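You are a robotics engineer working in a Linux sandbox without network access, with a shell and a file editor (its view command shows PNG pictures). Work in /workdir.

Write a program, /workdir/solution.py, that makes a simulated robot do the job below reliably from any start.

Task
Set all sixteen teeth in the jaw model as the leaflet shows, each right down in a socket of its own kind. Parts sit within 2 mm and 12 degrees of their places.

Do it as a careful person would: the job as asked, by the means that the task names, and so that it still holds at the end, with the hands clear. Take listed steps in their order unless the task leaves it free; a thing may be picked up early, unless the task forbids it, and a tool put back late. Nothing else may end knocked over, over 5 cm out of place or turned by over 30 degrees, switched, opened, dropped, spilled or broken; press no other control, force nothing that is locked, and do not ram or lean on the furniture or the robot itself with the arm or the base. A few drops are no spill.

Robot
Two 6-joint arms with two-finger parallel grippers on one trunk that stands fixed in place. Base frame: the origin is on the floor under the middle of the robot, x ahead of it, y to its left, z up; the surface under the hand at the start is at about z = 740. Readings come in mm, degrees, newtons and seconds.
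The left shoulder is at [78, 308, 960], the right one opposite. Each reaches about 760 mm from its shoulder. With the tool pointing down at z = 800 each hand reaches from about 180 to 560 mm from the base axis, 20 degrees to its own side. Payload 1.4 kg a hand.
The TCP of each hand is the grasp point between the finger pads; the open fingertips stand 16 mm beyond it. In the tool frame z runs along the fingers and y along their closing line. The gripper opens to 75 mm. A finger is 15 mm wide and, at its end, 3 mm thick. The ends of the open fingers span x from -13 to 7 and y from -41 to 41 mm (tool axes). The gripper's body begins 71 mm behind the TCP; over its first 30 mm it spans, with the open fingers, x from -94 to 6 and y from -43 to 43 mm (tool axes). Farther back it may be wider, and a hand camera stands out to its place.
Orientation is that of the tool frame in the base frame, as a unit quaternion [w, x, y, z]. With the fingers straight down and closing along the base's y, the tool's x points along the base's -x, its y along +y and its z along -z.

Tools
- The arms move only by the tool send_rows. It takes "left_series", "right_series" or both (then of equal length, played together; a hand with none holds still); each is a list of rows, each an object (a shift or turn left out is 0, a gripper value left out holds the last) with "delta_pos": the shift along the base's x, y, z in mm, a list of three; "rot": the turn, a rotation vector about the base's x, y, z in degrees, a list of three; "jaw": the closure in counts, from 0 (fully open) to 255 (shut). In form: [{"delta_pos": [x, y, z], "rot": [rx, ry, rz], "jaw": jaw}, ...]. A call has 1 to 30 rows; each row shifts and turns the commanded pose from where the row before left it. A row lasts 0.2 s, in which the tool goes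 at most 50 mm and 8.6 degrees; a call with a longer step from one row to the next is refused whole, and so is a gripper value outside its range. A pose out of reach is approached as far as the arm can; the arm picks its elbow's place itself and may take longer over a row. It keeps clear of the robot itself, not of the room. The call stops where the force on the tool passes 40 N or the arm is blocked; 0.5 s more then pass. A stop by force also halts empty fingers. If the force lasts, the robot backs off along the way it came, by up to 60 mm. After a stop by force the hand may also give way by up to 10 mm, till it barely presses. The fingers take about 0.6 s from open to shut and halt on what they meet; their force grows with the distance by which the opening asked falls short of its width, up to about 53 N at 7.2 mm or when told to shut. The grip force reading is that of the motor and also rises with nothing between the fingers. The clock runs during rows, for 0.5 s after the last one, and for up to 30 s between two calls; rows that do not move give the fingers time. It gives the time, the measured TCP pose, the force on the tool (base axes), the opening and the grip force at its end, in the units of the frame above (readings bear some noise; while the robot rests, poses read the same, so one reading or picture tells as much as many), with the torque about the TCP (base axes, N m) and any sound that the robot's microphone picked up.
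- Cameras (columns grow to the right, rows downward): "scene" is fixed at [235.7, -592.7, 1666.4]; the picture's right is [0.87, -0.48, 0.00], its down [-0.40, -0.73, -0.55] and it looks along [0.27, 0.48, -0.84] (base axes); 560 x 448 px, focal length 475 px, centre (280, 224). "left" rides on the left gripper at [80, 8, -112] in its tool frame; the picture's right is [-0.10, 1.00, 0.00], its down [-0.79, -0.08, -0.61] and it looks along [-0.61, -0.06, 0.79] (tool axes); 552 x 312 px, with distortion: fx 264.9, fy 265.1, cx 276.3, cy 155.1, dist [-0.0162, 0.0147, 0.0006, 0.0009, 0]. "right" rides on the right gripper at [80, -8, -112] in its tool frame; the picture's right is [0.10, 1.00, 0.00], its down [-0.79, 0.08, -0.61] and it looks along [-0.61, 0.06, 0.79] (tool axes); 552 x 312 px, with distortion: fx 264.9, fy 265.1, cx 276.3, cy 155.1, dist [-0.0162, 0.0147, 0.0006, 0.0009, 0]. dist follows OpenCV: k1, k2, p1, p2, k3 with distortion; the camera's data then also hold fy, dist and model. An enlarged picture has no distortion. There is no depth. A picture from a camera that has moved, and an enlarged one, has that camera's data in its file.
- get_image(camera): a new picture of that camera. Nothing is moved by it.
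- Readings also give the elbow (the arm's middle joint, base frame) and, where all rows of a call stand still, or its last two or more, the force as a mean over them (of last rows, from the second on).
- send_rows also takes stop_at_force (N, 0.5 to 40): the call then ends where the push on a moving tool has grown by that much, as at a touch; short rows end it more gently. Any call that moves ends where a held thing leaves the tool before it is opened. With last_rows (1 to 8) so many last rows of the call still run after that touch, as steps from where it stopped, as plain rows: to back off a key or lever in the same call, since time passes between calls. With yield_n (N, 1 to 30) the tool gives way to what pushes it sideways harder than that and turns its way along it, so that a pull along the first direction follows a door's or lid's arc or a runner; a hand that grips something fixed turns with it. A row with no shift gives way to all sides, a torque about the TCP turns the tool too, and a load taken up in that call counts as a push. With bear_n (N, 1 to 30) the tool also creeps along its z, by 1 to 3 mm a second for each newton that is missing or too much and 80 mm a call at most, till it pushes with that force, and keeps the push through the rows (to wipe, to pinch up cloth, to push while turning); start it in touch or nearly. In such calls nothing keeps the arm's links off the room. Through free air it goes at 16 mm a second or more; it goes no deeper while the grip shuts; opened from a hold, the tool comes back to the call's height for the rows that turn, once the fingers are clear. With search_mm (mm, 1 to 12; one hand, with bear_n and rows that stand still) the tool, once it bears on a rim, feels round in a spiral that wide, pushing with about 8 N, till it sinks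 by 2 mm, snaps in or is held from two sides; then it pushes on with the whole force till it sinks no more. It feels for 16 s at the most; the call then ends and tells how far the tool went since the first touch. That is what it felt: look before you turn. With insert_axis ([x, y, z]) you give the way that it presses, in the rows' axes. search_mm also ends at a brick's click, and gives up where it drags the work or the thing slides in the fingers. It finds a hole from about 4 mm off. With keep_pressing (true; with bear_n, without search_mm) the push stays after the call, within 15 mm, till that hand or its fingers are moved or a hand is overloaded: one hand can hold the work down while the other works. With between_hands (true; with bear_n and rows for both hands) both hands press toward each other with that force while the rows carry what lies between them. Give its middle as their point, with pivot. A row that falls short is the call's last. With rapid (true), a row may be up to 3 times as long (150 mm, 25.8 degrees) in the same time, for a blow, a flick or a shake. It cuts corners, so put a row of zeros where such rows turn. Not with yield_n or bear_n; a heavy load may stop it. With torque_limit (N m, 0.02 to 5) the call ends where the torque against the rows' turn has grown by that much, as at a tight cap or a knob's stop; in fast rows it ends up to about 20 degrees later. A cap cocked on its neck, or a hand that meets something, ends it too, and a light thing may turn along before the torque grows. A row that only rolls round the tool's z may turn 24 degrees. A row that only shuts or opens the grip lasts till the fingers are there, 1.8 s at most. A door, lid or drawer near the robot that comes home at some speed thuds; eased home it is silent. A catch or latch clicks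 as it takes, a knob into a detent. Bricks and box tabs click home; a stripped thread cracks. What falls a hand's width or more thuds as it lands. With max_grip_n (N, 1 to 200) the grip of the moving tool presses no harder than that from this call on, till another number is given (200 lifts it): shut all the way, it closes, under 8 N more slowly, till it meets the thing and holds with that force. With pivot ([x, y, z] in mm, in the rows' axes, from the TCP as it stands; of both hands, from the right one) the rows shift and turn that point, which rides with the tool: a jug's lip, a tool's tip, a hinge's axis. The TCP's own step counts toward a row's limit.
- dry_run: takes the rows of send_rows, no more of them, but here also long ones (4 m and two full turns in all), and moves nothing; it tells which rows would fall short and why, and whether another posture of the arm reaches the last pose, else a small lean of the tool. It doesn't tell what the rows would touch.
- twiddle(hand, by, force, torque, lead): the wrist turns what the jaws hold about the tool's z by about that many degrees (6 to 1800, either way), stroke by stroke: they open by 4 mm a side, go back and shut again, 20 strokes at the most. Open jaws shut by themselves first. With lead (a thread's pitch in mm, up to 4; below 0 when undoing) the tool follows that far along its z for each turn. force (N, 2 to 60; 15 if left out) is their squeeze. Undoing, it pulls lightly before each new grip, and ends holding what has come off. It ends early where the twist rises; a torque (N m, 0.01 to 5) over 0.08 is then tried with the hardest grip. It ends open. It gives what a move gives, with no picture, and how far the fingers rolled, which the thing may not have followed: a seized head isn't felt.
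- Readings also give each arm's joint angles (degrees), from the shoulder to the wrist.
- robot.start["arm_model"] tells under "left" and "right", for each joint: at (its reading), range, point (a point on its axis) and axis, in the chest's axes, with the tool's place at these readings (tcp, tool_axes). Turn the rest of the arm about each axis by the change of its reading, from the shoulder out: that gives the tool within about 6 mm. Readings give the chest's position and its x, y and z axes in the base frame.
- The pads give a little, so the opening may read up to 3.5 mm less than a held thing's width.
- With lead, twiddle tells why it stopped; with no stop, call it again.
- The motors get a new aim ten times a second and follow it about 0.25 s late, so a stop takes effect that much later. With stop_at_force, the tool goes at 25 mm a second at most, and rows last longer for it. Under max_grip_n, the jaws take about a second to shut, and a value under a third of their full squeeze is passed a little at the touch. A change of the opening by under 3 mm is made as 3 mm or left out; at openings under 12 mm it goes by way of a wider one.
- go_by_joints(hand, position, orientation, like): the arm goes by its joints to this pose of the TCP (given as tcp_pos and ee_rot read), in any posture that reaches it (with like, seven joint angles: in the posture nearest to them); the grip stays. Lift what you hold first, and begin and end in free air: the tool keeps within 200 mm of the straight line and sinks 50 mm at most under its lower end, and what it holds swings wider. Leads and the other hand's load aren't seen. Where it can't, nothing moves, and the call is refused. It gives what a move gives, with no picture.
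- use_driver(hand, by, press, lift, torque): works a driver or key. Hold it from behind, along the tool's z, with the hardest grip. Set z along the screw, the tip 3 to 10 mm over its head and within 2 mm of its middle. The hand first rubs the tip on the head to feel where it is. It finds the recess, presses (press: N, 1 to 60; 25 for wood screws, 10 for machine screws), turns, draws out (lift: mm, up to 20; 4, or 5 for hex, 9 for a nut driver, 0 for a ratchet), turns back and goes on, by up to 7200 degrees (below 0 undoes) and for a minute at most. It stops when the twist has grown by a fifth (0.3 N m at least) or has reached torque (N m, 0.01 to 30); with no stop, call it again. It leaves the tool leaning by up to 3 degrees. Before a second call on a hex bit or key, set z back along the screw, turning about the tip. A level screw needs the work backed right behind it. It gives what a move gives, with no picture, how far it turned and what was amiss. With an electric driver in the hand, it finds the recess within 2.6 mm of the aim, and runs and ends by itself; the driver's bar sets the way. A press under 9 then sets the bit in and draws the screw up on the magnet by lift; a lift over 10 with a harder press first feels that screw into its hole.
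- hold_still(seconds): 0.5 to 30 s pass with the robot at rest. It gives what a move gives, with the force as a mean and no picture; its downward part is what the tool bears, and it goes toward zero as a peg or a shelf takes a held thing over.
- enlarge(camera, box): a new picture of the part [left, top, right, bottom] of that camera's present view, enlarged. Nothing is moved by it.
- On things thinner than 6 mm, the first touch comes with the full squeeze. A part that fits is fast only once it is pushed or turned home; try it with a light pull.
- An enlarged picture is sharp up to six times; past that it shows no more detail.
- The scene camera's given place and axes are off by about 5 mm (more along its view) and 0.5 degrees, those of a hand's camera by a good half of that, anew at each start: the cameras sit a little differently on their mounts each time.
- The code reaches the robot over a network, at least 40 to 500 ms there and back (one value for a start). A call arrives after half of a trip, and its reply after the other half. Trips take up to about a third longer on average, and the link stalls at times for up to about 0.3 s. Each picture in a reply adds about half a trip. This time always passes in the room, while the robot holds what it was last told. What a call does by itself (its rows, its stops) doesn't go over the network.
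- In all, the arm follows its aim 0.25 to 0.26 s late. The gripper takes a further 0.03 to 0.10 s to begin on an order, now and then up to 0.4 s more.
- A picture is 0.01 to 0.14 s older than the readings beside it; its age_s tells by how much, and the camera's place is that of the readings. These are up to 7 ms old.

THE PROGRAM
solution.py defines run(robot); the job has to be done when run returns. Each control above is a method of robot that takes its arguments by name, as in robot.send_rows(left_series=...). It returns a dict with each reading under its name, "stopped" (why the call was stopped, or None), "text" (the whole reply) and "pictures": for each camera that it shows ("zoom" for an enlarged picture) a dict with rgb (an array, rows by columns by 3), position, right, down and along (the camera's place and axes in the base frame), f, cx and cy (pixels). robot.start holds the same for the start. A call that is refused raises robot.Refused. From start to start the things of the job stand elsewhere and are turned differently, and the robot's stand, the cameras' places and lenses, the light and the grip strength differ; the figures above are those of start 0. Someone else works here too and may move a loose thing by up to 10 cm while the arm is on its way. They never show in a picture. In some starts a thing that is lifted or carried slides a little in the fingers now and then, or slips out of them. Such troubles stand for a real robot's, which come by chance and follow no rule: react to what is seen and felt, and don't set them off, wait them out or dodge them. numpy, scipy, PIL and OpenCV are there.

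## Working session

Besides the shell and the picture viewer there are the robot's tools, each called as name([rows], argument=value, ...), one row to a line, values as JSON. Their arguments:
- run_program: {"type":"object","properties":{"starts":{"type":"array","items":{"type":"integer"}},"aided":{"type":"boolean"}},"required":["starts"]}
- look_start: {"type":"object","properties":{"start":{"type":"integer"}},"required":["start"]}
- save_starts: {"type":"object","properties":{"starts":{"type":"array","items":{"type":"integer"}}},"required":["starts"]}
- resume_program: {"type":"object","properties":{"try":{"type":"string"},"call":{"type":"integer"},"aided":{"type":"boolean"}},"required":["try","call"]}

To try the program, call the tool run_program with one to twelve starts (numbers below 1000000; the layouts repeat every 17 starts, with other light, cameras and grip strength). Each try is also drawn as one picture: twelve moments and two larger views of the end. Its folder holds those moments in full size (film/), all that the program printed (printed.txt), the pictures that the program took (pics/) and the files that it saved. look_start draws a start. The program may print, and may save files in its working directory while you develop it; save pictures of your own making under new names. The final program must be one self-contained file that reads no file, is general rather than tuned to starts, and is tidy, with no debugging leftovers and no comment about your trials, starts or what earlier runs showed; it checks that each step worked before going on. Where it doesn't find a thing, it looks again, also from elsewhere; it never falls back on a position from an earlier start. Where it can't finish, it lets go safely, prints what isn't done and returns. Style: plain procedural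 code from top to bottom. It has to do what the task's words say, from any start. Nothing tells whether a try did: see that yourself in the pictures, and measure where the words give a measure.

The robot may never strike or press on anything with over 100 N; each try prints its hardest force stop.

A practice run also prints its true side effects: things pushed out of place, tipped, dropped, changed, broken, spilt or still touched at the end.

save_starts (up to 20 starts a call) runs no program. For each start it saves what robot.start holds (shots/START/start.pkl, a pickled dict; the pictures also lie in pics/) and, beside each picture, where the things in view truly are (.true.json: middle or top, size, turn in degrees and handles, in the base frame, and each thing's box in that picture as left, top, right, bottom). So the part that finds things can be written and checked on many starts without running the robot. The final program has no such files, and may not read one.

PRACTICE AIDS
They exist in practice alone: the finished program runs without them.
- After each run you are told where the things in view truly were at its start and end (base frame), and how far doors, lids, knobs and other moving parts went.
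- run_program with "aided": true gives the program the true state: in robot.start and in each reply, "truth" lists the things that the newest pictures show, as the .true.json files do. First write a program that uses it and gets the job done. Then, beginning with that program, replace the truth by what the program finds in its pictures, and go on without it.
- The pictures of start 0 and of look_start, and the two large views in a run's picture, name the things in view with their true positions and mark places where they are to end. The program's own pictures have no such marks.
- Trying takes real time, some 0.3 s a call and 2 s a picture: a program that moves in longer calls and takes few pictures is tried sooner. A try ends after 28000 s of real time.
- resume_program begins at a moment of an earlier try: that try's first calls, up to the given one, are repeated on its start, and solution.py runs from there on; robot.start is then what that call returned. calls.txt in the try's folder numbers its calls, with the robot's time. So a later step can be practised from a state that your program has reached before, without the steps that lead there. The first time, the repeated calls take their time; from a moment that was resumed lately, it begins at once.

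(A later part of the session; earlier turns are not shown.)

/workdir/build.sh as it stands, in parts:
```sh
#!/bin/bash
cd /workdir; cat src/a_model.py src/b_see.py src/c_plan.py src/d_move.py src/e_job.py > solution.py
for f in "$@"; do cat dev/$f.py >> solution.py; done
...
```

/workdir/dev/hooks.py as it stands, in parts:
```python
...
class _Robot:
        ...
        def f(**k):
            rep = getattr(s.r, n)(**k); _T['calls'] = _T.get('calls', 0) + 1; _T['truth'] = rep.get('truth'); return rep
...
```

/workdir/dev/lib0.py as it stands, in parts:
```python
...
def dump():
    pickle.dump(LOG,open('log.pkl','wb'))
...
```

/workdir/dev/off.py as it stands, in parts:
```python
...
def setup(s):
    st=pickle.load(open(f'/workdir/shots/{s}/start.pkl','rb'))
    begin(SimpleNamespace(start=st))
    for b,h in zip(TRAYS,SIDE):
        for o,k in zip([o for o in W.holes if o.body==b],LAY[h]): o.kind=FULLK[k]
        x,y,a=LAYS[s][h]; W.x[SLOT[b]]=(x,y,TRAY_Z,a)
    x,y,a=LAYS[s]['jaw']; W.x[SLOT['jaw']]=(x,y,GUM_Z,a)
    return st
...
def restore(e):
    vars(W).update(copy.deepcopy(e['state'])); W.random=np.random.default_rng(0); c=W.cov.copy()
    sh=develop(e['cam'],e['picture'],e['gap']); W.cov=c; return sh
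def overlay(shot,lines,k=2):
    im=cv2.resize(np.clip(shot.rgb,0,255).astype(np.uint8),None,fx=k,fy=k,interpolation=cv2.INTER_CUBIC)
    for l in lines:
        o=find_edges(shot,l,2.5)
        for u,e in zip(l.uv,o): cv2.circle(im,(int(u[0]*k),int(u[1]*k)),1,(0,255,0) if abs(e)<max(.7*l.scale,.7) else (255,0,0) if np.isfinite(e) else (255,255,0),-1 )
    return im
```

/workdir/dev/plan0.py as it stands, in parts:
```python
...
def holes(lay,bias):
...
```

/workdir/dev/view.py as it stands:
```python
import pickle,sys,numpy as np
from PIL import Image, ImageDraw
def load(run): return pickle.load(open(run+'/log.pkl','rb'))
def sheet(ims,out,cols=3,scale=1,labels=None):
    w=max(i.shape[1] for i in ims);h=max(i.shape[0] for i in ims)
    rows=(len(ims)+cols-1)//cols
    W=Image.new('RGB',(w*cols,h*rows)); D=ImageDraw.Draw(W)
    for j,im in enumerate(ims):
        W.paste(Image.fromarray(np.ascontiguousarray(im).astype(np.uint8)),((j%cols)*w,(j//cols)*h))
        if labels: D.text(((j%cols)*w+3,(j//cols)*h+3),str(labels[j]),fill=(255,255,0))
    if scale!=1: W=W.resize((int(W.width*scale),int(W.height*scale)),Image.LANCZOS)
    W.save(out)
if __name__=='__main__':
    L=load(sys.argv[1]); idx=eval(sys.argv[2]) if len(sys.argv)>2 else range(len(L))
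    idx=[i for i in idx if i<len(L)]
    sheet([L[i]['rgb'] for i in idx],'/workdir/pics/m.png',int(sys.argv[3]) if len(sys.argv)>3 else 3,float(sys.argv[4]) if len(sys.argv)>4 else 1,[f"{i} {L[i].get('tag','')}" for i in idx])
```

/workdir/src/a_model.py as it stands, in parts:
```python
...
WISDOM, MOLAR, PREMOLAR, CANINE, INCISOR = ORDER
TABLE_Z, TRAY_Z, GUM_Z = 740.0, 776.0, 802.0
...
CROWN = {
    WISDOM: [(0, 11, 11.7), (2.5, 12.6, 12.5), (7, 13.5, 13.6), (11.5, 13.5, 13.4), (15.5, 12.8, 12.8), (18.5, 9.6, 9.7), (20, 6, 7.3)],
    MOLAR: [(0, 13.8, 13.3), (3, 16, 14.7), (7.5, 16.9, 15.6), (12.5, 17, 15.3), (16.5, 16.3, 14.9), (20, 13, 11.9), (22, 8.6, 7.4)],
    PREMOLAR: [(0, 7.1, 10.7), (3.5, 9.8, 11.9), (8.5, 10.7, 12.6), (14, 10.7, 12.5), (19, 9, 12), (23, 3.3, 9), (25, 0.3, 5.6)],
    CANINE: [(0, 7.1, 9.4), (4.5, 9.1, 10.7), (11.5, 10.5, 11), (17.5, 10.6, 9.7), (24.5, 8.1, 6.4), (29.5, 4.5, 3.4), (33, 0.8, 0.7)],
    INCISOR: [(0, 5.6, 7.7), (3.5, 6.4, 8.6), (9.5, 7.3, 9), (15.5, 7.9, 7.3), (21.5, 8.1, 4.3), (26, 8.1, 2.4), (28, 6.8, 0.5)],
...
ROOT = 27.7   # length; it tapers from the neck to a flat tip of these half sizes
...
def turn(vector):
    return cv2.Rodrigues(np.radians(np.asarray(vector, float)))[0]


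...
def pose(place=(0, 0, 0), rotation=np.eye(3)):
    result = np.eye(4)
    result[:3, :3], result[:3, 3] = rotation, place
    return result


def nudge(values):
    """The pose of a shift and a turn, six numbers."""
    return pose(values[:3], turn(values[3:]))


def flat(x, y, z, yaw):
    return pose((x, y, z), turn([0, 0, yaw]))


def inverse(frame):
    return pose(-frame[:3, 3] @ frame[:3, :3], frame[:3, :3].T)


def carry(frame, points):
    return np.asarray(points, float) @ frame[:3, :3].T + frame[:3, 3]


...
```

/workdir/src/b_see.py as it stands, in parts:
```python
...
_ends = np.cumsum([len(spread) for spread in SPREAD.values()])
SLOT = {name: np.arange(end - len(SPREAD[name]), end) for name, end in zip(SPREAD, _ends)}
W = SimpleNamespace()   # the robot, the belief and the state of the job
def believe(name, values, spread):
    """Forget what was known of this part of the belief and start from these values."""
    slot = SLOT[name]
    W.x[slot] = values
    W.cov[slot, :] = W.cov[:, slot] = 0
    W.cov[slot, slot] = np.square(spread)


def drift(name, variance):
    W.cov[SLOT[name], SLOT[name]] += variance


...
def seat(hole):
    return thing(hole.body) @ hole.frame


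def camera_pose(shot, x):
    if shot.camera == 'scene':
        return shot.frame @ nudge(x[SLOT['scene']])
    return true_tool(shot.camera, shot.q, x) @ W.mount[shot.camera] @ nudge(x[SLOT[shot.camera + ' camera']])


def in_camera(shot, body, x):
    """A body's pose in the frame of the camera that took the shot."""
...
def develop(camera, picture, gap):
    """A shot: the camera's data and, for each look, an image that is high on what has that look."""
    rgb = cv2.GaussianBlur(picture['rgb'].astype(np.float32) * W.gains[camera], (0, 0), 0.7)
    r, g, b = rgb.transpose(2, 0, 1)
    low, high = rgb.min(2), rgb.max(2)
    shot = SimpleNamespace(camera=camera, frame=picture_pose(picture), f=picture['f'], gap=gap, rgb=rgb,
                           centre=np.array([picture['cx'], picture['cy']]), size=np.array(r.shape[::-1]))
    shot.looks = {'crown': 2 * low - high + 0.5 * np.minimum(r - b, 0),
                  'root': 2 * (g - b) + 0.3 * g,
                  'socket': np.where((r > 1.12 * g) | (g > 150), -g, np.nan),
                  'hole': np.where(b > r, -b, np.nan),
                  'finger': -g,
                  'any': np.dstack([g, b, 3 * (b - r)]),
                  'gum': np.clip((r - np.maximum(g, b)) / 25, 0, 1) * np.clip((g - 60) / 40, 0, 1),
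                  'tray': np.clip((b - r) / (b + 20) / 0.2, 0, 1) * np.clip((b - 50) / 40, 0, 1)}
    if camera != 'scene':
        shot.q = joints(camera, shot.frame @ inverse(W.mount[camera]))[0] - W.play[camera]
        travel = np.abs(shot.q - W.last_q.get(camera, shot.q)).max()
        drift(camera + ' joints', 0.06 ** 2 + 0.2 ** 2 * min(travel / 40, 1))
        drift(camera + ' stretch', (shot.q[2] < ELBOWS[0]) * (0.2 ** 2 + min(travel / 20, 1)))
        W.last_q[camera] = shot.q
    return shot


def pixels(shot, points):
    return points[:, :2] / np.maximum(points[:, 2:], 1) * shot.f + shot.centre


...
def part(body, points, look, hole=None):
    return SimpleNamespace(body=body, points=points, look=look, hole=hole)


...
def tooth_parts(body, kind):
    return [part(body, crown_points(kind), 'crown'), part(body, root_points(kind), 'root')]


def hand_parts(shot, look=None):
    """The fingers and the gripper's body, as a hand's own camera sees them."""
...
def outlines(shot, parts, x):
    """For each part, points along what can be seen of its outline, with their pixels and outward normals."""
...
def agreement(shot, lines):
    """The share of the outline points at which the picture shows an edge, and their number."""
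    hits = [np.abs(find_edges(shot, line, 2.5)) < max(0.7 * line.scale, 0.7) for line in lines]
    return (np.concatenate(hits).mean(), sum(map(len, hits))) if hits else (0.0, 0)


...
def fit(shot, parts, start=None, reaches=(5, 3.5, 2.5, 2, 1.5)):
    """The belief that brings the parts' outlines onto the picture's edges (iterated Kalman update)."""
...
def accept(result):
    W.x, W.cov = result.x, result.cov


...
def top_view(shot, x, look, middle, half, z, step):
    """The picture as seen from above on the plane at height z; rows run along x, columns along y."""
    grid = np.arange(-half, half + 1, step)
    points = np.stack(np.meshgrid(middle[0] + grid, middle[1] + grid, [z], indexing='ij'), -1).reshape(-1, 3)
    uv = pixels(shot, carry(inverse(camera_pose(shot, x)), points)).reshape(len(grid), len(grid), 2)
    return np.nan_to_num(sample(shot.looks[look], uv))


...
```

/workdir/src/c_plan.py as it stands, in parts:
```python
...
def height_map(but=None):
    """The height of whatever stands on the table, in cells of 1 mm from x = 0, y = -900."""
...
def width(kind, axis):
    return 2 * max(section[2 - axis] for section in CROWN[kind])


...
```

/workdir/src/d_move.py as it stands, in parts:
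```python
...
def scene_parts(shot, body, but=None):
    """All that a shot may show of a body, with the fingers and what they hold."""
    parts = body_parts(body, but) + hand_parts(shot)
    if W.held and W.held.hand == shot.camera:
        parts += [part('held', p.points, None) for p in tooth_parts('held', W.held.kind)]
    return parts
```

View /workdir/pics/m.png

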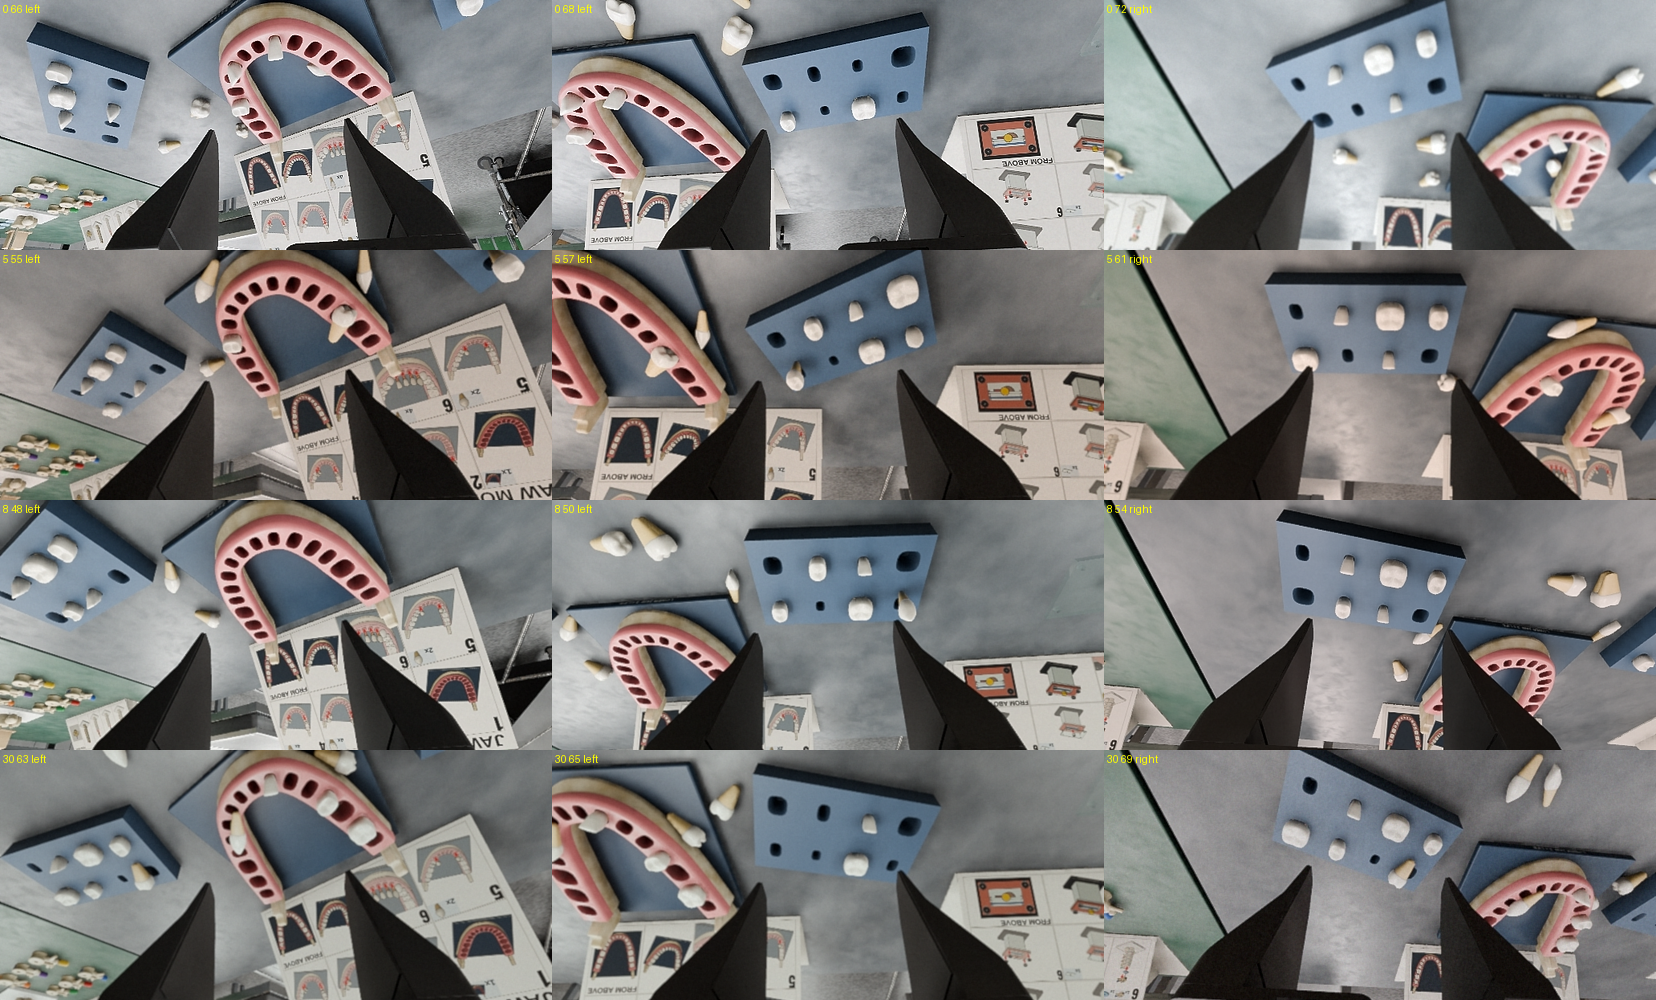

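```bash
cd /workdir && cat > dev/t22.py <<'E'
exec(open('/workdir/dev/off.py').read())
ims=[]
for s in range(17):
    st=setup(s); sh=develop('scene',st['pictures']['scene'],0); sh.looks['rgb']=sh.rgb
    v=top_view(sh,W.x,'rgb',(450,0),650,740,5)[50:200].astype(np.uint8).copy()
    for x in (250,300,350): cv2.line(v,(0,int((x-450+650)/5)-50),(260,int((x-450+650)/5)-50),(255,0,0) if x==300 else (255,255,0),1)
    ims.append(v)
sheet(ims,'/workdir/pics/m.png',6,1,list(range(17)))
E
python3 dev/t22.py
```

```text
(no output)
```

View /workdir/pics/m.png

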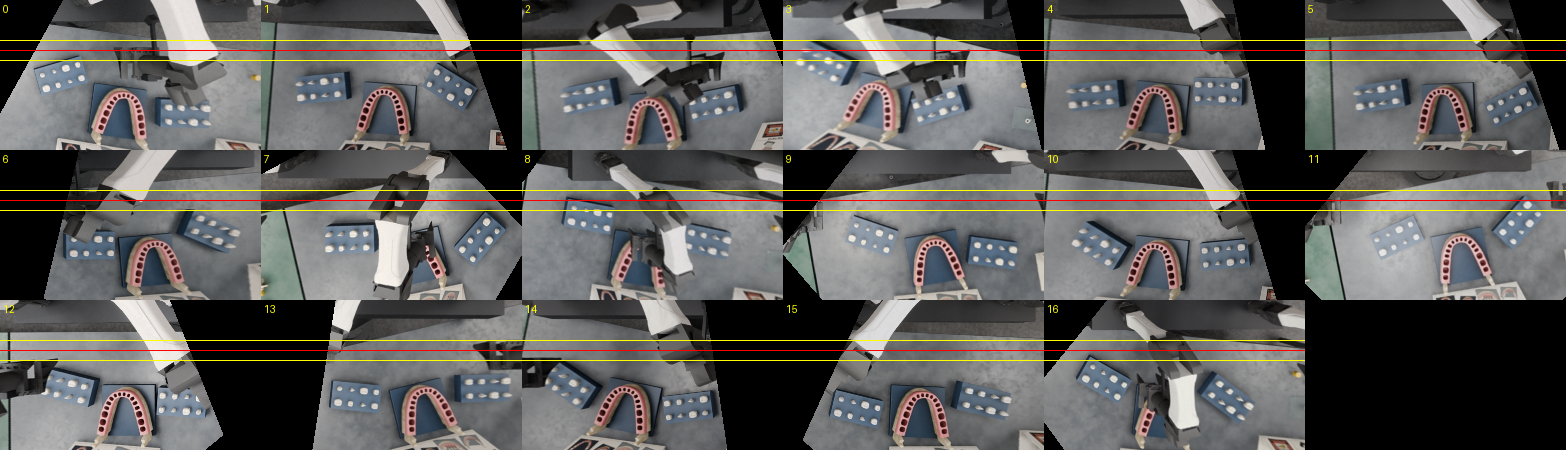

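```bash
cd /workdir && cat > dev/t23.py <<'E'
exec(open('/workdir/dev/off.py').read())
ims=[]
for s,k in ((0,7),(5,7),(8,3),(30,7),(30,3),(5,1)):
    L=load(f'/workdir/runs/015_start{s}'); sh=restore(L[-k]); r,g,b=sh.rgb.transpose(2,0,1)
    y=(g-b)/(r+10); w=(r-g)/(r+10)
    tan=np.clip((y-0.06)/0.12,0,1)*np.clip((0.3-w)/0.1,0,1)*np.clip((w+0.02)/0.06,0,1)*np.clip((r-50)/50,0,1)
    a=np.clip(sh.rgb,0,255); im=np.hstack([a,np.dstack([np.clip(y*600,0,255),np.clip(w*600,0,255),0*y]),np.dstack([tan*255]*3)])
    ims.append(im[:200] if sh.camera!='scene' else im[120:320])
sheet(ims,'/workdir/pics/m.png',1)
E
python3 dev/t23.py
```

```text
(no output)
```

View /workdir/pics/m.png

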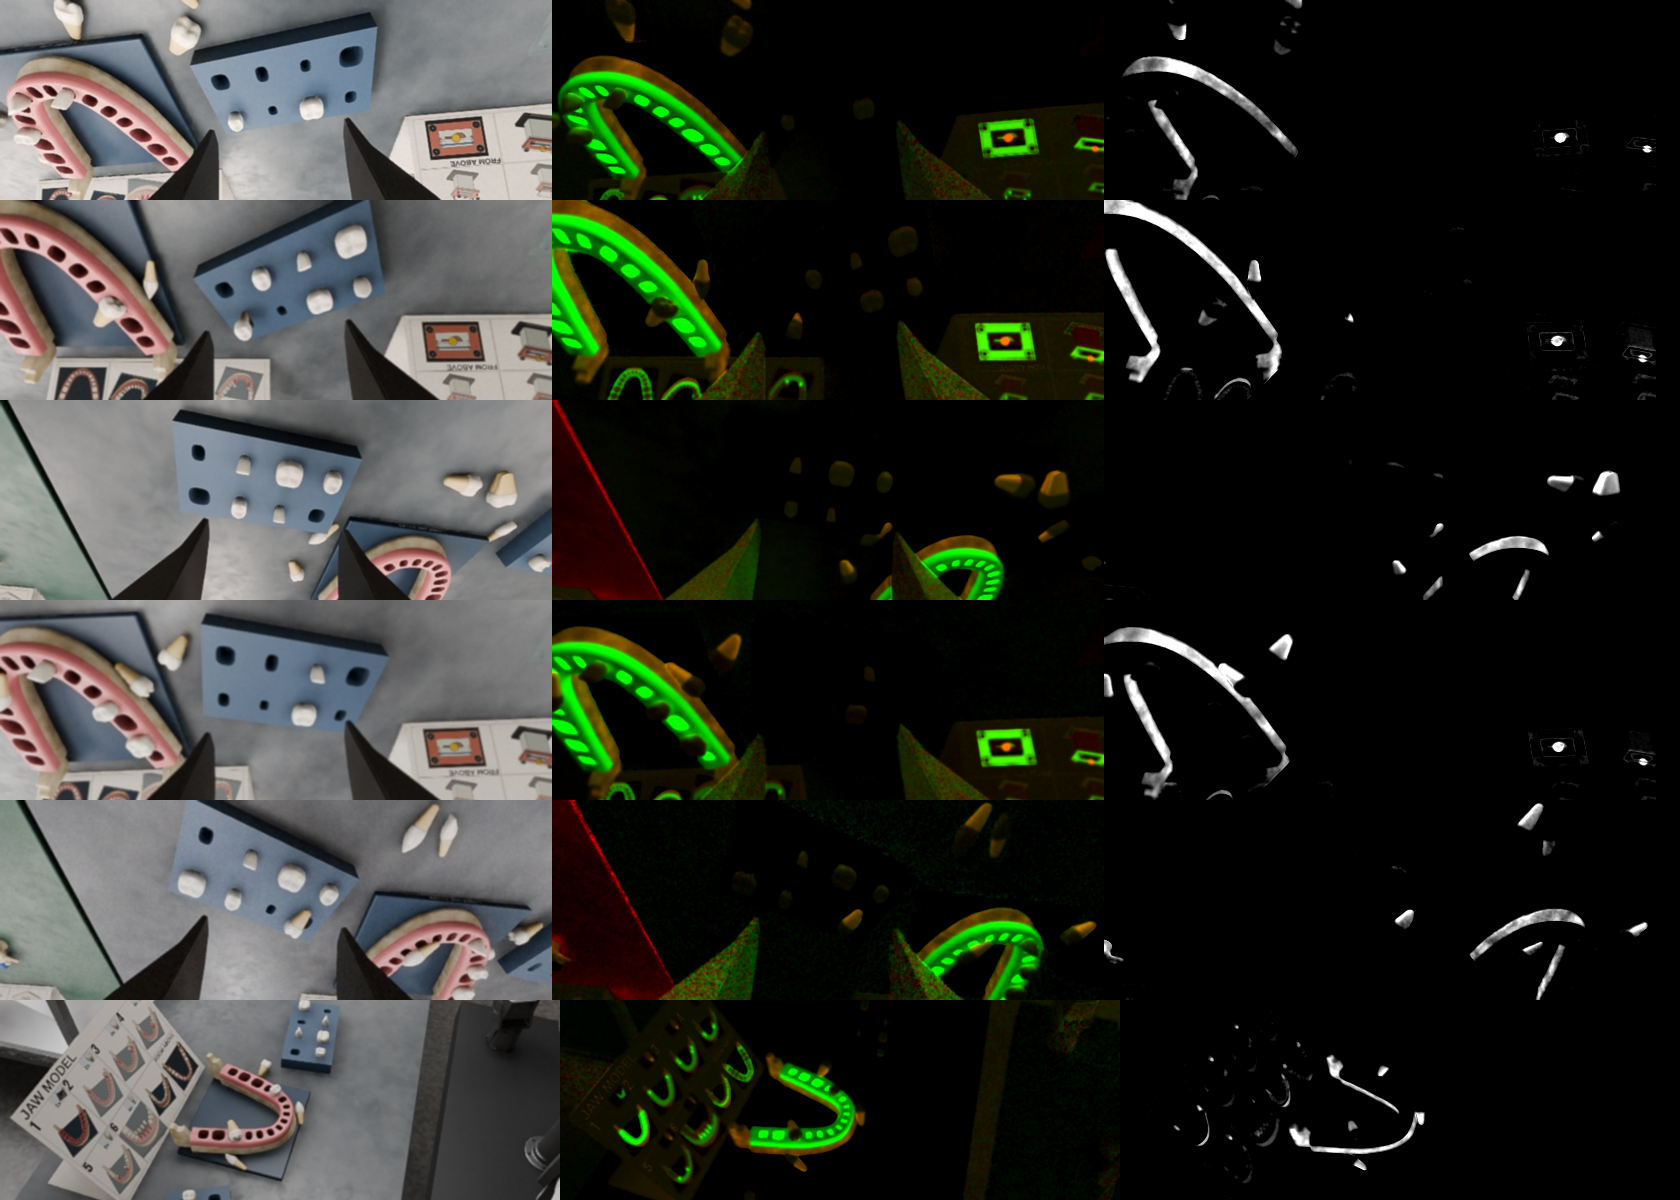

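```bash
cd /workdir && python3 - <<'E'
s=open('src/b_see.py').read()
s=s.replace("""                  'tray': np.clip((b - r)""","""                  'tan': np.clip(np.min([(g - b) / (r + 10) / 0.1 - 0.5, 3 - (r - g) / (r + 10) / 0.1, (r - g + 3) / 8, r / 50 - 1], 0), 0, 1),
                  'tray': np.clip((b - r)""")
open('src/b_see.py','w').write(s)
E
cat > dev/loose0.py <<'E'
def directions(count=150):
    """Unit vectors spread evenly over the sphere."""
    z, angle = np.linspace(-1, 1, count), np.arange(count) * np.pi * (3 - 5 ** 0.5)
    return np.stack([np.sqrt(1 - z * z) * np.cos(angle), np.sqrt(1 - z * z) * np.sin(angle), z], 1)


def look_of(shot, look, points):
    """The picture's values at an array of points."""
    uv = pixels(shot, carry(inverse(camera_pose(shot, W.x)), points.reshape(-1, 3)))
    column, row = np.clip(uv, 0, shot.size - 1).astype(int).T
    return np.where(((uv >= 0) & (uv < shot.size)).all(1), shot.looks[look][row, column], 0).reshape(points.shape[:-1])


def likeness(shot, kind, necks, axes):
    """How much the picture looks like a tooth, tan root and bright crown, for each neck and axis."""
    side = np.cross(axes, necks - camera_pose(shot, W.x)[:3, 3])
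    side /= np.linalg.norm(side, axis=1, keepdims=True) + 1e-9
    height, neck, half = CROWN[kind][-1][0], max(CROWN[kind][0][1:]), width(kind, 0) / 2

    def mean(look, *spots):
        return np.mean([look_of(shot, look, necks + along * axes + across * side) for along, across in spots], 0)

    core = [(height * share, half * across) for share, across in ((0.2, 0), (0.45, 0.45), (0.45, -0.45), (0.7, 0))]
    halo = [(height * share, way * (half + 5)) for share in (0.2, 0.6) for way in (1, -1)] + [(height + 7, 0)]
    root = mean('tan', (-22, 0), (-14, 0), (-6, neck / 3), (-6, -neck / 3))
    crown = np.clip((mean('crown', *core) - mean('crown', *halo)) / 30, 0, 1)
    stray = mean('tan', (-ROOT - 7, 0), (-20, neck + 2), (-20, -neck - 2), (-8, neck + 4), (-8, -neck - 4))
    return np.minimum(root, crown) + 0.2 * (root + crown) - 0.7 * stray - mean('tan', *core)


def tooth_guesses(shots, kind, points, apart=15):
    """Poses of a tooth with its root at one of the points, the likeliest first, with their scores."""
    points = points[np.min([look_of(shot, 'tan', points) for shot in shots], 0) > 0.3]
    axes = np.tile(directions(), (len(points), 1))
    necks = np.repeat(points, len(directions()), 0) + ROOT / 2 * axes
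    scores = np.mean([likeness(shot, kind, necks, axes) for shot in shots], 0)
    guesses = []
    while len(scores) and scores.max() > 0.3 and len(guesses) < 8:
        k = scores.argmax()
        guesses.append((scores[k], necks[k], axes[k]))
        scores[np.linalg.norm(necks - necks[k], axis=1) < apart] = 0
    return guesses
E
cat > dev/t24.py <<'E'
exec(open('/workdir/dev/off.py').read()); exec(open('/workdir/dev/loose0.py').read())
TR={0:[('canine',451,138,748),('canine',624,-30,764),('premolar',456,-1,748),('molar',506,118,753),('molar',559,-261,753),('wisdom tooth',590,-418,750),('wisdom tooth',668,-259,750)],
5:[('incisor',568,170,762),('canine',475,-6,764),('premolar',611,300,802),('wisdom tooth',608,-120,751),('wisdom tooth',590,121,812)],
8:[('incisor',467,85,746),('canine',515,326,806),('canine',472,-222,748),('molar',372,27,753),('wisdom tooth',570,-266,750),('wisdom tooth',366,-35,750)],
30:[('incisor',400,30,746),('canine',544,87,810),('canine',404,-14,748),('premolar',522,231,766),('wisdom tooth',569,-111,786),('wisdom tooth',478,284,751)]}
if __name__=='__main__':
  for s in TR:
    L=load(f'/workdir/runs/015_start{s}'); best={}; false=[]; t0=time.time()
    for i in range(len(L)-9,len(L)-1):
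        sh=restore(L[i]); st=L[i+1]['state']; W.x=st['x'].copy()
        H=height_map(); xs,ys=np.mgrid[200:800:4,-700:700:4].reshape(2,-1); P=np.column_stack([xs,ys,H[xs,ys+900]+9.]); P=P[P[:,2]<GUM_Z+12]
        for kind in {t[0] for t in TR[s]}:
            for sc,n,a in tooth_guesses([sh],kind,P,30):
                d=[np.linalg.norm((n-t[1:])[:2]) for t in TR[s]]; k=int(np.argmin(d))
                if d[k]<30:
                    if TR[s][k][0]==kind: best.setdefault(k,[]).append(f'{sc:.1f}')
                else: false.append((round(sc,2),i,kind[:3],n.round().astype(int).tolist()))
    print(s,round(time.time()-t0),'s'); 
    for k,t in enumerate(TR[s]): print('  ',t,' '.join(best.get(k,[])))
    print('   false',len(false),[(float(f[0]),)+f[1:] for f in sorted(false)[::-1][:5]])
E
python3 dev/t24.py
```

```text
0 1 s
   ('canine', 451, 138, 748) 1.0 1.2 1.0 1.3 0.8 1.2
   ('canine', 624, -30, 764) 1.2 1.0 0.8
   ('premolar', 456, -1, 748) 1.2 1.1 1.3 0.9 1.3 1.4 1.4 1.3 1.3 1.1
   ('molar', 506, 118, 753) 1.3 1.2 1.3 1.1
   ('molar', 559, -261, 753) 1.3 1.4 1.2 0.9
   ('wisdom tooth', 590, -418, 750) 1.2 0.8 0.7 1.2 0.9 1.3 1.3
   ('wisdom tooth', 668, -259, 750) 0.6 0.9 1.2 0.9
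   false 102 [(1.399999976158142, 71, 'wis', [430, 583, 758]), (1.399999976158142, 71, 'wis', [411, 596, 738]), (1.399999976158142, 71, 'pre', [430, 583, 758]), (1.399999976158142, 71, 'pre', [418, 603, 737]), (1.399999976158142, 71, 'mol', [430, 583, 758])]
5 2 s
   ('incisor', 568, 170, 762) 1.4 1.4 1.3 1.3 1.4 1.3 1.4 1.3
   ('canine', 475, -6, 764) 1.3 1.3 1.4 1.3 1.2
   ('premolar', 611, 300, 802) 1.2 1.2
   ('wisdom tooth', 608, -120, 751) 1.3 1.4 0.8 1.3 1.3 0.9
   ('wisdom tooth', 590, 121, 812) 1.1 1.0 1.2 0.9 1.3 1.0 1.3 1.2 1.3 1.1
   false 137 [(1.3899999856948853, 60, 'inc', [656, 376, 762]), (1.3899999856948853, 60, 'can', [652, 376, 762]), (1.3799999952316284, 60, 'pre', [621, 334, 788]), (1.3799999952316284, 60, 'can', [621, 334, 788]), (1.350000023841858, 60, 'wis', [652, 376, 762])]
8 2 s
   ('incisor', 467, 85, 746) 1.2 1.4 1.3 1.3 1.3 1.3 1.1
   ('canine', 515, 326, 806) 1.1 1.4 1.2 1.4 1.2
   ('canine', 472, -222, 748) 1.3 0.8 1.2 1.0 1.3 1.2
   ('molar', 372, 27, 753) 1.4 1.4 1.4 1.4 1.2 1.2 1.2
   ('wisdom tooth', 570, -266, 750) 1.4 1.3 0.8 1.3 1.3 1.1 0.9 1.2 1.2
   ('wisdom tooth', 366, -35, 750) 1.1 1.1 1.3 1.2 1.2
   false 105 [(1.399999976158142, 55, 'wis', [224, -603, 756]), (1.399999976158142, 53, 'wis', [552, 398, 762]), (1.399999976158142, 53, 'mol', [548, 403, 761]), (1.399999976158142, 53, 'mol', [438, 599, 762]), (1.399999976158142, 53, 'inc', [551, 405, 759])]
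30 2 s
   ('incisor', 400, 30, 746) 1.2 0.8
   ('canine', 544, 87, 810) 0.9 1.3 1.2 1.1 1.2
   ('canine', 404, -14, 748) 1.3 1.3 1.3
   ('premolar', 522, 231, 766) 1.3 1.0 1.4 1.1 1.1 1.3 1.4
   ('wisdom tooth', 569, -111, 786) 1.3 0.9 1.3 1.2 0.7
   ('wisdom tooth', 478, 284, 751) 1.4 1.4 1.3 1.3 1.4 1.3 1.3
   false 138 [(1.399999976158142, 68, 'inc', [476, 180, 825]), (1.399999976158142, 68, 'can', [476, 180, 825]), (1.3700000047683716, 66, 'wis', [758, 62, 756]), (1.350000023841858, 65, 'can', [501, 131, 819]), (1.340000033378601, 68, 'pre', [492, 199, 808])]
```

```bash
cd /workdir && cat > dev/t25.py <<'E'
__name__='x'; exec(open('/workdir/dev/t24.py').read())
ims=[];lab=[]
for s in TR:
    L=load(f'/workdir/runs/015_start{s}')
    for i in range(len(L)-9,len(L)-1):
        sh=restore(L[i]); st=L[i+1]['state']; W.x=st['x'].copy()
        H=height_map(); xs,ys=np.mgrid[200:800:4,-700:700:4].reshape(2,-1); P=np.column_stack([xs,ys,H[xs,ys+900]+9.]); P=P[P[:,2]<GUM_Z+12]
        for sc,n,a in tooth_guesses([sh],PREMOLAR,P,45):
            d=[np.linalg.norm((n-t[1:])[:2]) for t in TR[s]]
            if min(d)>30 and sc>0.85:
                uv=pixels(sh,carry(inverse(camera_pose(sh,W.x)),[n-27*a,n,n+25*a])); im=np.clip(cv2.resize(sh.rgb,None,fx=1.5,fy=1.5),0,255).astype(np.uint8); uv=(uv*1.5).astype(int)
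                for u,c in zip(uv,((0,0,255),(0,255,0),(255,0,0))): cv2.circle(im,tuple(map(int,u)),2,c,-1)
                im=np.pad(im,((60,60),(60,60),(0,0))); ims.append(im[uv[1,1]:uv[1,1]+120,uv[1,0]:uv[1,0]+120]); lab.append(f'{sc:.1f} {s}/{i}\n{n.round().astype(int)}')
print(len(ims)); sheet(ims,'/workdir/pics/m.png',13,1,lab)
E
python3 dev/t25.py
```

```text
74
```

View /workdir/pics/m.png

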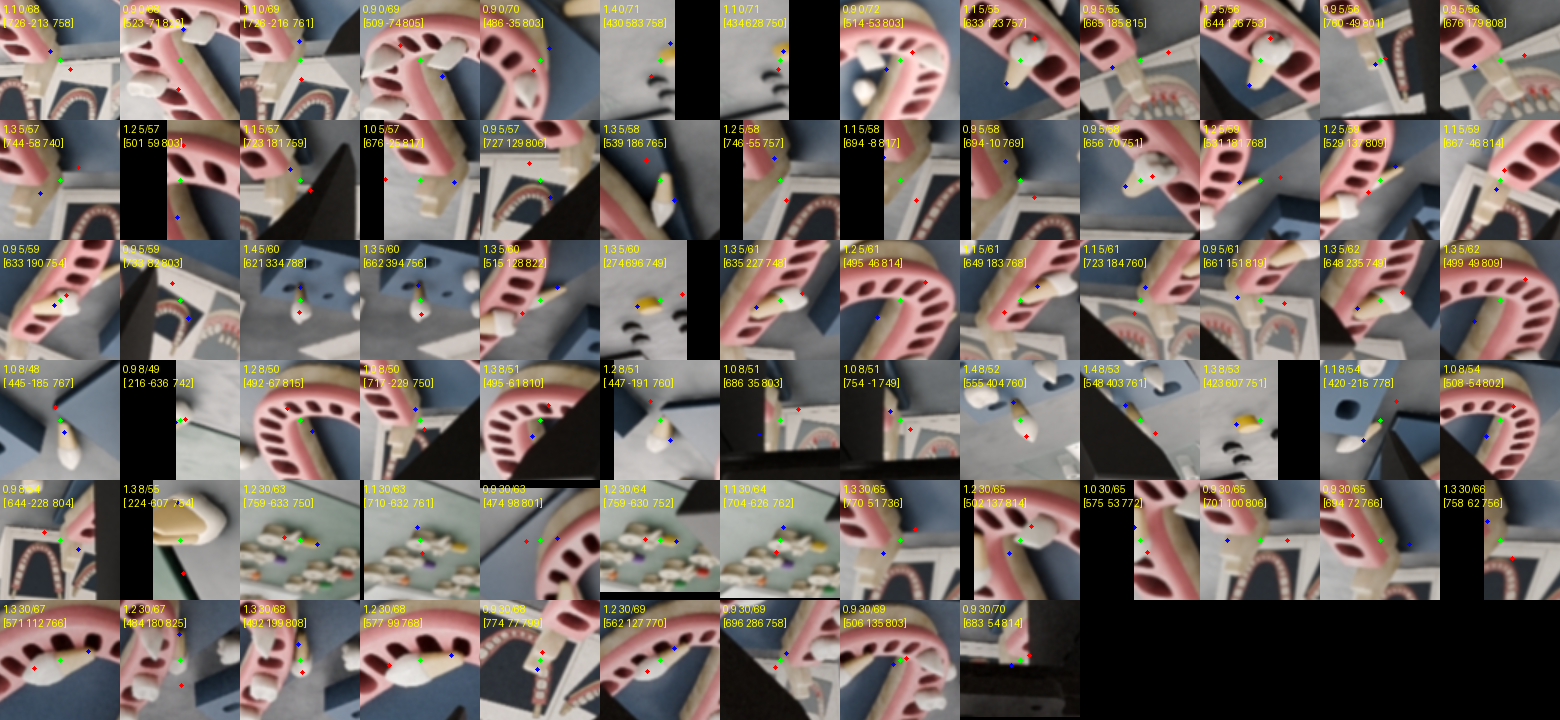

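```bash
cd /workdir && cat > dev/loose0.py <<'E'
def directions(count=150):
    """Unit vectors spread evenly over the sphere."""
    z, angle = np.linspace(-1, 1, count), np.arange(count) * np.pi * (3 - 5 ** 0.5)
    return np.stack([np.sqrt(1 - z * z) * np.cos(angle), np.sqrt(1 - z * z) * np.sin(angle), z], 1)


def height_at(heights, points):
    return heights[np.clip(points[..., 0] + 0.5, 0, 1099).astype(int), np.clip(points[..., 1] + 900.5, 0, 1799).astype(int)]


def look_of(shot, look, points):
    """The picture's values at these points of the room."""
    uv = pixels(shot, carry(inverse(camera_pose(shot, W.x)), points))
    column, row = np.clip(uv, 0, shot.size - 1).astype(int).T
    return np.where(((uv >= 0) & (uv < shot.size)).all(1), shot.looks[look][row, column], 0)


def likeness(shot, kind, necks, axes):
    """How much the picture looks like a tooth, a tan root and a bright crown, for each neck and axis."""
    side = np.cross(axes, necks - camera_pose(shot, W.x)[:3, 3])
    side /= np.linalg.norm(side, axis=1, keepdims=True) + 1e-9
    height, neck, half = CROWN[kind][-1][0], max(CROWN[kind][0][1:]), width(kind, 0) / 2

    def at(look, *spots):
        return np.sort([look_of(shot, look, necks + along * axes + across * side) for along, across in spots], 0)

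    core = [(height * share, half * across) for share, across in ((0.15, 0), (0.4, 0.45), (0.4, -0.45), (0.7, 0))]
    halo = [(height * share, way * (half + 4)) for share in (0.2, 0.6) for way in (1, -1)] + [(height + 6, 0)]
    root = at('tan', (-23, 0), (-14, 0), (-5, neck / 3), (-5, -neck / 3)).mean(0)
    crown = np.clip((at('crown', *core)[:3].mean(0) - at('crown', *halo)[2:].mean(0)) / 40, 0, 1)
    stray = at('tan', (-ROOT - 6, 0), (-20, neck + 1), (-20, -neck - 1), (-8, neck + 4), (-8, -neck - 4)).mean(0)
    return np.minimum(root, crown) + 0.2 * (root + crown) - 0.7 * stray - at('tan', *core).mean(0) - at('gum', *core).mean(0)


def tooth_guesses(shots, kind, points, apart):
    """Poses of a tooth with the middle of its root at one of the points, the likeliest first."""
    points = points[np.min([look_of(shot, 'tan', points) for shot in shots], 0) > 0.3]
    axes = np.tile(directions(), (len(points), 1))
    necks = np.repeat(points, len(directions()), 0) + ROOT / 2 * axes
    scores = np.mean([likeness(shot, kind, necks, axes) for shot in shots], 0) - 0.3 * abs(axes[:, 2] - 0.15)
    frames = []
    while len(scores) and scores.max() > 0.4 and len(frames) < 12:
        k = scores.argmax()
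        level = np.cross((0, 0, 1), axes[k]) + [1e-6, 0, 0]
        level /= np.linalg.norm(level)
        frames += [pose(necks[k], np.column_stack([level, np.cross(axes[k], level), axes[k]])) @ flat(0, 0, 0, roll) for roll in (0, 90)]
        scores[np.linalg.norm(necks - necks[k], axis=1) < apart] = 0
    return frames


def resting_points(shot, heights):
    """Places just over the table and what stands on it that the camera can see."""
    points = np.mgrid[200:800:4, -650:650:4, 0:1].reshape(3, -1).T.astype(float)
    points[:, 2] = height_at(heights, points) + 9
    sight = camera_pose(shot, W.x)[:3, 3] - points
    rays = points + np.linspace(15, 70, 8)[:, None, None] * sight / sight[:, 2:]
    return points[(points[:, 2] < GUM_Z + 12) & (height_at(heights, rays) < rays[..., 2]).all(0)]


def fit_loose(shots, kind, frames):
    """The best of these guesses at a loose tooth's pose, each fitted to the shots in turn."""
    before, results = (W.x, W.cov), []
    for frame in frames:
        W.x, W.cov, W.tooth = before[0].copy(), before[1].copy(), frame
        believe('tooth', 0, [6, 6, 6, 15, 15, 15])
        shares = []
        for shot in shots:
            result = fit(shot, tooth_parts('tooth', kind) + hand_parts(shot), None, (8, 5, 3.5, 2.5, 2, 1.5))
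            W.x, W.cov = result.x, result.cov
            drift('tooth', 1)
            shares.append(result.share * (result.count > 25))
        results.append(SimpleNamespace(share=np.mean(shares), frame=W.tooth @ nudge(W.x[SLOT['tooth']]), lines=result.lines))
    W.x, W.cov = before
    return results
E
cat > dev/t25.py <<'E'
__name__='x'; exec(open('/workdir/dev/t24.py').read())
ims=[];lab=[]; t0=time.time()
for s in TR:
    L=load(f'/workdir/runs/015_start{s}'); best={}
    for i in range(len(L)-9,len(L)-1):
        sh=restore(L[i]); st=L[i+1]['state']; W.x=st['x'].copy(); W.cov=st['cov'].copy()
        H=height_map(); P=resting_points(sh,H)
        for kind in {t[0] for t in TR[s]}:
            F=tooth_guesses([sh],kind,P,30); R=fit_loose([sh],kind,F)
            for r in [max(p,key=lambda r:r.share) for p in zip(R[::2],R[1::2])]:
                c=carry(r.frame,(0,0,(CROWN[kind][-1][0]-ROOT)/2)); d=[np.linalg.norm((c-t[1:])[:2]) for t in TR[s]]; k=int(np.argmin(d))
                if d[k]<25:
                    if TR[s][k][0]==kind: best.setdefault(k,[]).append(f'{r.share:.2f}/{np.linalg.norm(c-TR[s][k][1:]):.0f}')
                elif r.share>0.4:
                    uv=(pixels(sh,carry(inverse(camera_pose(sh,W.x)),[c]))[0]*2).astype(int); im=np.pad(overlay(sh,r.lines,2),((60,60),(60,60),(0,0)))
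                    ims.append(im[uv[1]:uv[1]+120,uv[0]:uv[0]+120]); lab.append(f'{r.share:.2f} {s}/{i} {kind[:3]}\n{c.round().astype(int)}')
    for k,t in enumerate(TR[s]): print(s,t,' '.join(best.get(k,[])))
print(len(ims),time.time()-t0); sheet(ims,'/workdir/pics/m.png',13,1,lab)
E
python3 dev/t25.py
```

```text
0 ('canine', 451, 138, 748) 0.45/25 0.86/11 1.00/10
0 ('canine', 624, -30, 764) 0.91/4
0 ('premolar', 456, -1, 748) 0.29/6 0.98/10 0.89/10 0.98/13 0.98/10 0.83/15 0.79/10
0 ('molar', 506, 118, 753) 0.26/21 0.57/8 0.30/16
0 ('molar', 559, -261, 753) 0.92/8
0 ('wisdom tooth', 590, -418, 750) 0.56/5
0 ('wisdom tooth', 668, -259, 750) 0.38/14 0.00/16
5 ('incisor', 568, 170, 762) 1.00/12 0.96/11 0.94/16 0.76/13 0.34/17
5 ('canine', 475, -6, 764) 0.95/7 0.96/11 0.95/8 0.93/8
5 ('premolar', 611, 300, 802) 0.85/15 0.44/21 0.89/23
5 ('wisdom tooth', 608, -120, 751) 0.41/8 0.40/10 0.72/14 0.53/12 0.00/23
5 ('wisdom tooth', 590, 121, 812) 0.64/10 0.60/10 0.43/8 0.21/9 0.72/15 0.71/13 0.62/14 0.82/14
8 ('incisor', 467, 85, 746) 0.64/8 0.76/20 0.81/13 0.75/26 0.35/21 0.64/21
8 ('canine', 515, 326, 806) 0.41/25 0.81/22
8 ('canine', 472, -222, 748) 0.89/6 0.86/10 0.71/8 0.38/22 0.22/25 0.71/8
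8 ('molar', 372, 27, 753) 0.79/10 0.29/23 0.78/10 0.78/6 0.70/7 0.25/11
8 ('wisdom tooth', 570, -266, 750) 0.45/17 0.61/11 0.40/7 0.58/9 0.00/5
8 ('wisdom tooth', 366, -35, 750) 0.69/13 0.44/10 0.83/4 0.37/4
30 ('incisor', 400, 30, 746) 0.89/10 0.98/12 0.91/12
30 ('canine', 544, 87, 810) 0.80/22 0.92/11 0.00/29 0.96/12 0.93/10 0.89/12
30 ('canine', 404, -14, 748) 0.97/8 0.97/11 0.92/12
30 ('premolar', 522, 231, 766) 0.95/2 0.82/2 0.92/5 0.77/4 0.48/24 0.68/12
30 ('wisdom tooth', 569, -111, 786) 0.92/4 0.96/8 0.85/9
30 ('wisdom tooth', 478, 284, 751) 0.76/8 0.87/4 0.82/5 0.82/8 0.46/10 0.56/13 0.61/10
57 40.47487473487854
```

View /workdir/pics/m.png

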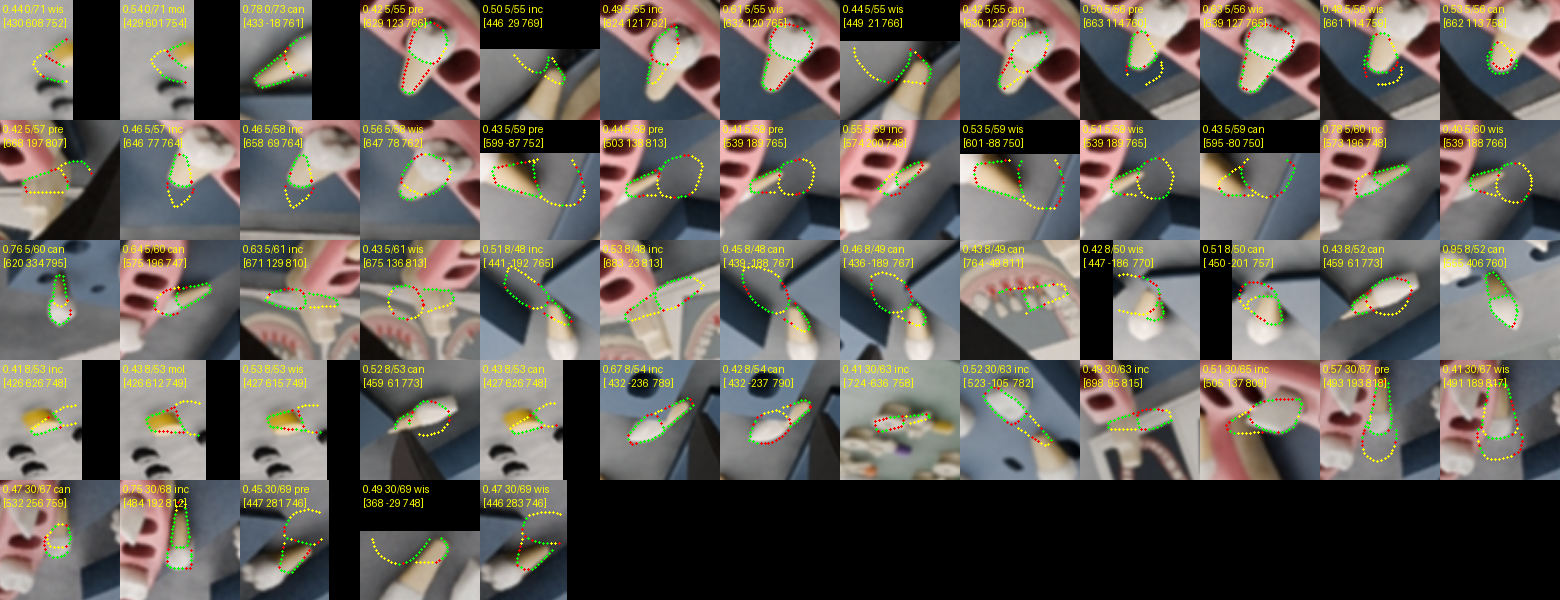

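```bash
cd /workdir && cat > dev/t26.py <<'E'
exec(open('/workdir/dev/off.py').read())
import glob
def visible(shot, hole):
    parts = [p for p in scene_parts(shot, hole.body) if p.look == 'crown' or p.body == 'tool']
    seen = [carry(in_camera(shot, p.body, W.x), p.points) for p in parts]
    image = np.zeros(shot.size[::-1], np.uint8)
    for i in np.argsort([-np.linalg.norm(points.mean(0)) for points in seen]):
        if seen[i][:, 2].min() > 15:
            corners = np.clip(pixels(shot, seen[i]), -5000, 5000).astype(np.int32)
            cv2.fillConvexPoly(image, cv2.convexHull(corners), int(parts[i].hole is hole))
            if parts[i].hole is hole: area=cv2.contourArea(cv2.convexHull(corners))
    return cv2.erode(image, np.ones((5, 5))) > 0, area
rows=[];keep=[]
for run in sorted(glob.glob('/workdir/runs/01[24]_*'))+glob.glob('/workdir/runs/010_start1'):
    L=load(run)
    for i in range(1,len(L)):
        a,b=L[i-1]['state'],L[i]['state']
        new=[k for k in range(16) if b['holes'][k].full and not a['holes'][k].full]
        if not new or L[i]['tag']!='track' or not L[i]['fits']: continue
        try:
            sh=restore(L[i]); hole=W.holes[new[0]]
            if len(W.x)<_ends[-1]:
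                n=_ends[-1]-len(W.x); W.x=np.append(W.x,np.zeros(n)); W.cov=np.pad(W.cov,(0,n))
        except Exception as e:
            st=L[i]['state']; n=_ends[-1]-len(st['x']); st['x']=np.append(st['x'],np.zeros(n)); st['cov']=np.pad(st['cov'],(0,n)); sh=restore(L[i]); hole=W.holes[new[0]]
        r=fit(sh,scene_parts(sh,'jaw',hole)); accept(r)
        m,area=visible(sh,hole)
        R,G,B=sh.rgb.transpose(2,0,1); y=(G-B)/(R+10); w=(R-G)/(R+10)
        lines=[l for l in outlines(sh,scene_parts(sh,'jaw'),W.x) if l.part.hole is hole]
        ag=agreement(sh,lines)
        rows.append((m.sum()/area,(y[m]>0.2).mean(),(w[m]>0.25).mean(),ag[0],r.share))
        uv=pixels(sh,carry(in_camera(sh,'jaw',W.x)@hole.frame,[(0,0,10)]))[0].astype(int)
        im=np.pad(overlay(sh,lines,1),((90,90),(90,90),(0,0)))[max(uv[1],0):max(uv[1],0)+180,uv[0]+10:uv[0]+170]
        keep.append((im,f"{run[-9:]} {i}\n{np.round(rows[-1][:4],2)}"))
rows=np.array(rows); pickle.dump((rows,keep),open('/workdir/dev/seat.pkl','wb'))
print(len(rows)); print(np.nanpercentile(rows,[0,1,5,50,95,99,100],axis=0))
idx=list(np.argsort(rows[:,0])[:7])+list(np.argsort(-rows[:,1])[:13])+list(np.argsort(-rows[:,2])[:10])+list(np.argsort(rows[:,3])[:10])
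sheet([keep[i][0] for i in idx],'/workdir/pics/m.png',10,1,[keep[i][1] for i in idx])
E
python3 dev/t26.py
```

```text
296
[[0.12 0.   0.   0.03 0.08]
 [0.24 0.   0.   0.07 0.1 ]
 [0.52 0.   0.   0.17 0.21]
 [0.89 0.   0.06 0.72 0.72]
 [0.92 0.   0.22 0.96 1.  ]
 [0.92 0.   0.28 1.   1.  ]
 [0.93 0.   0.39 1.   1.  ]]
```

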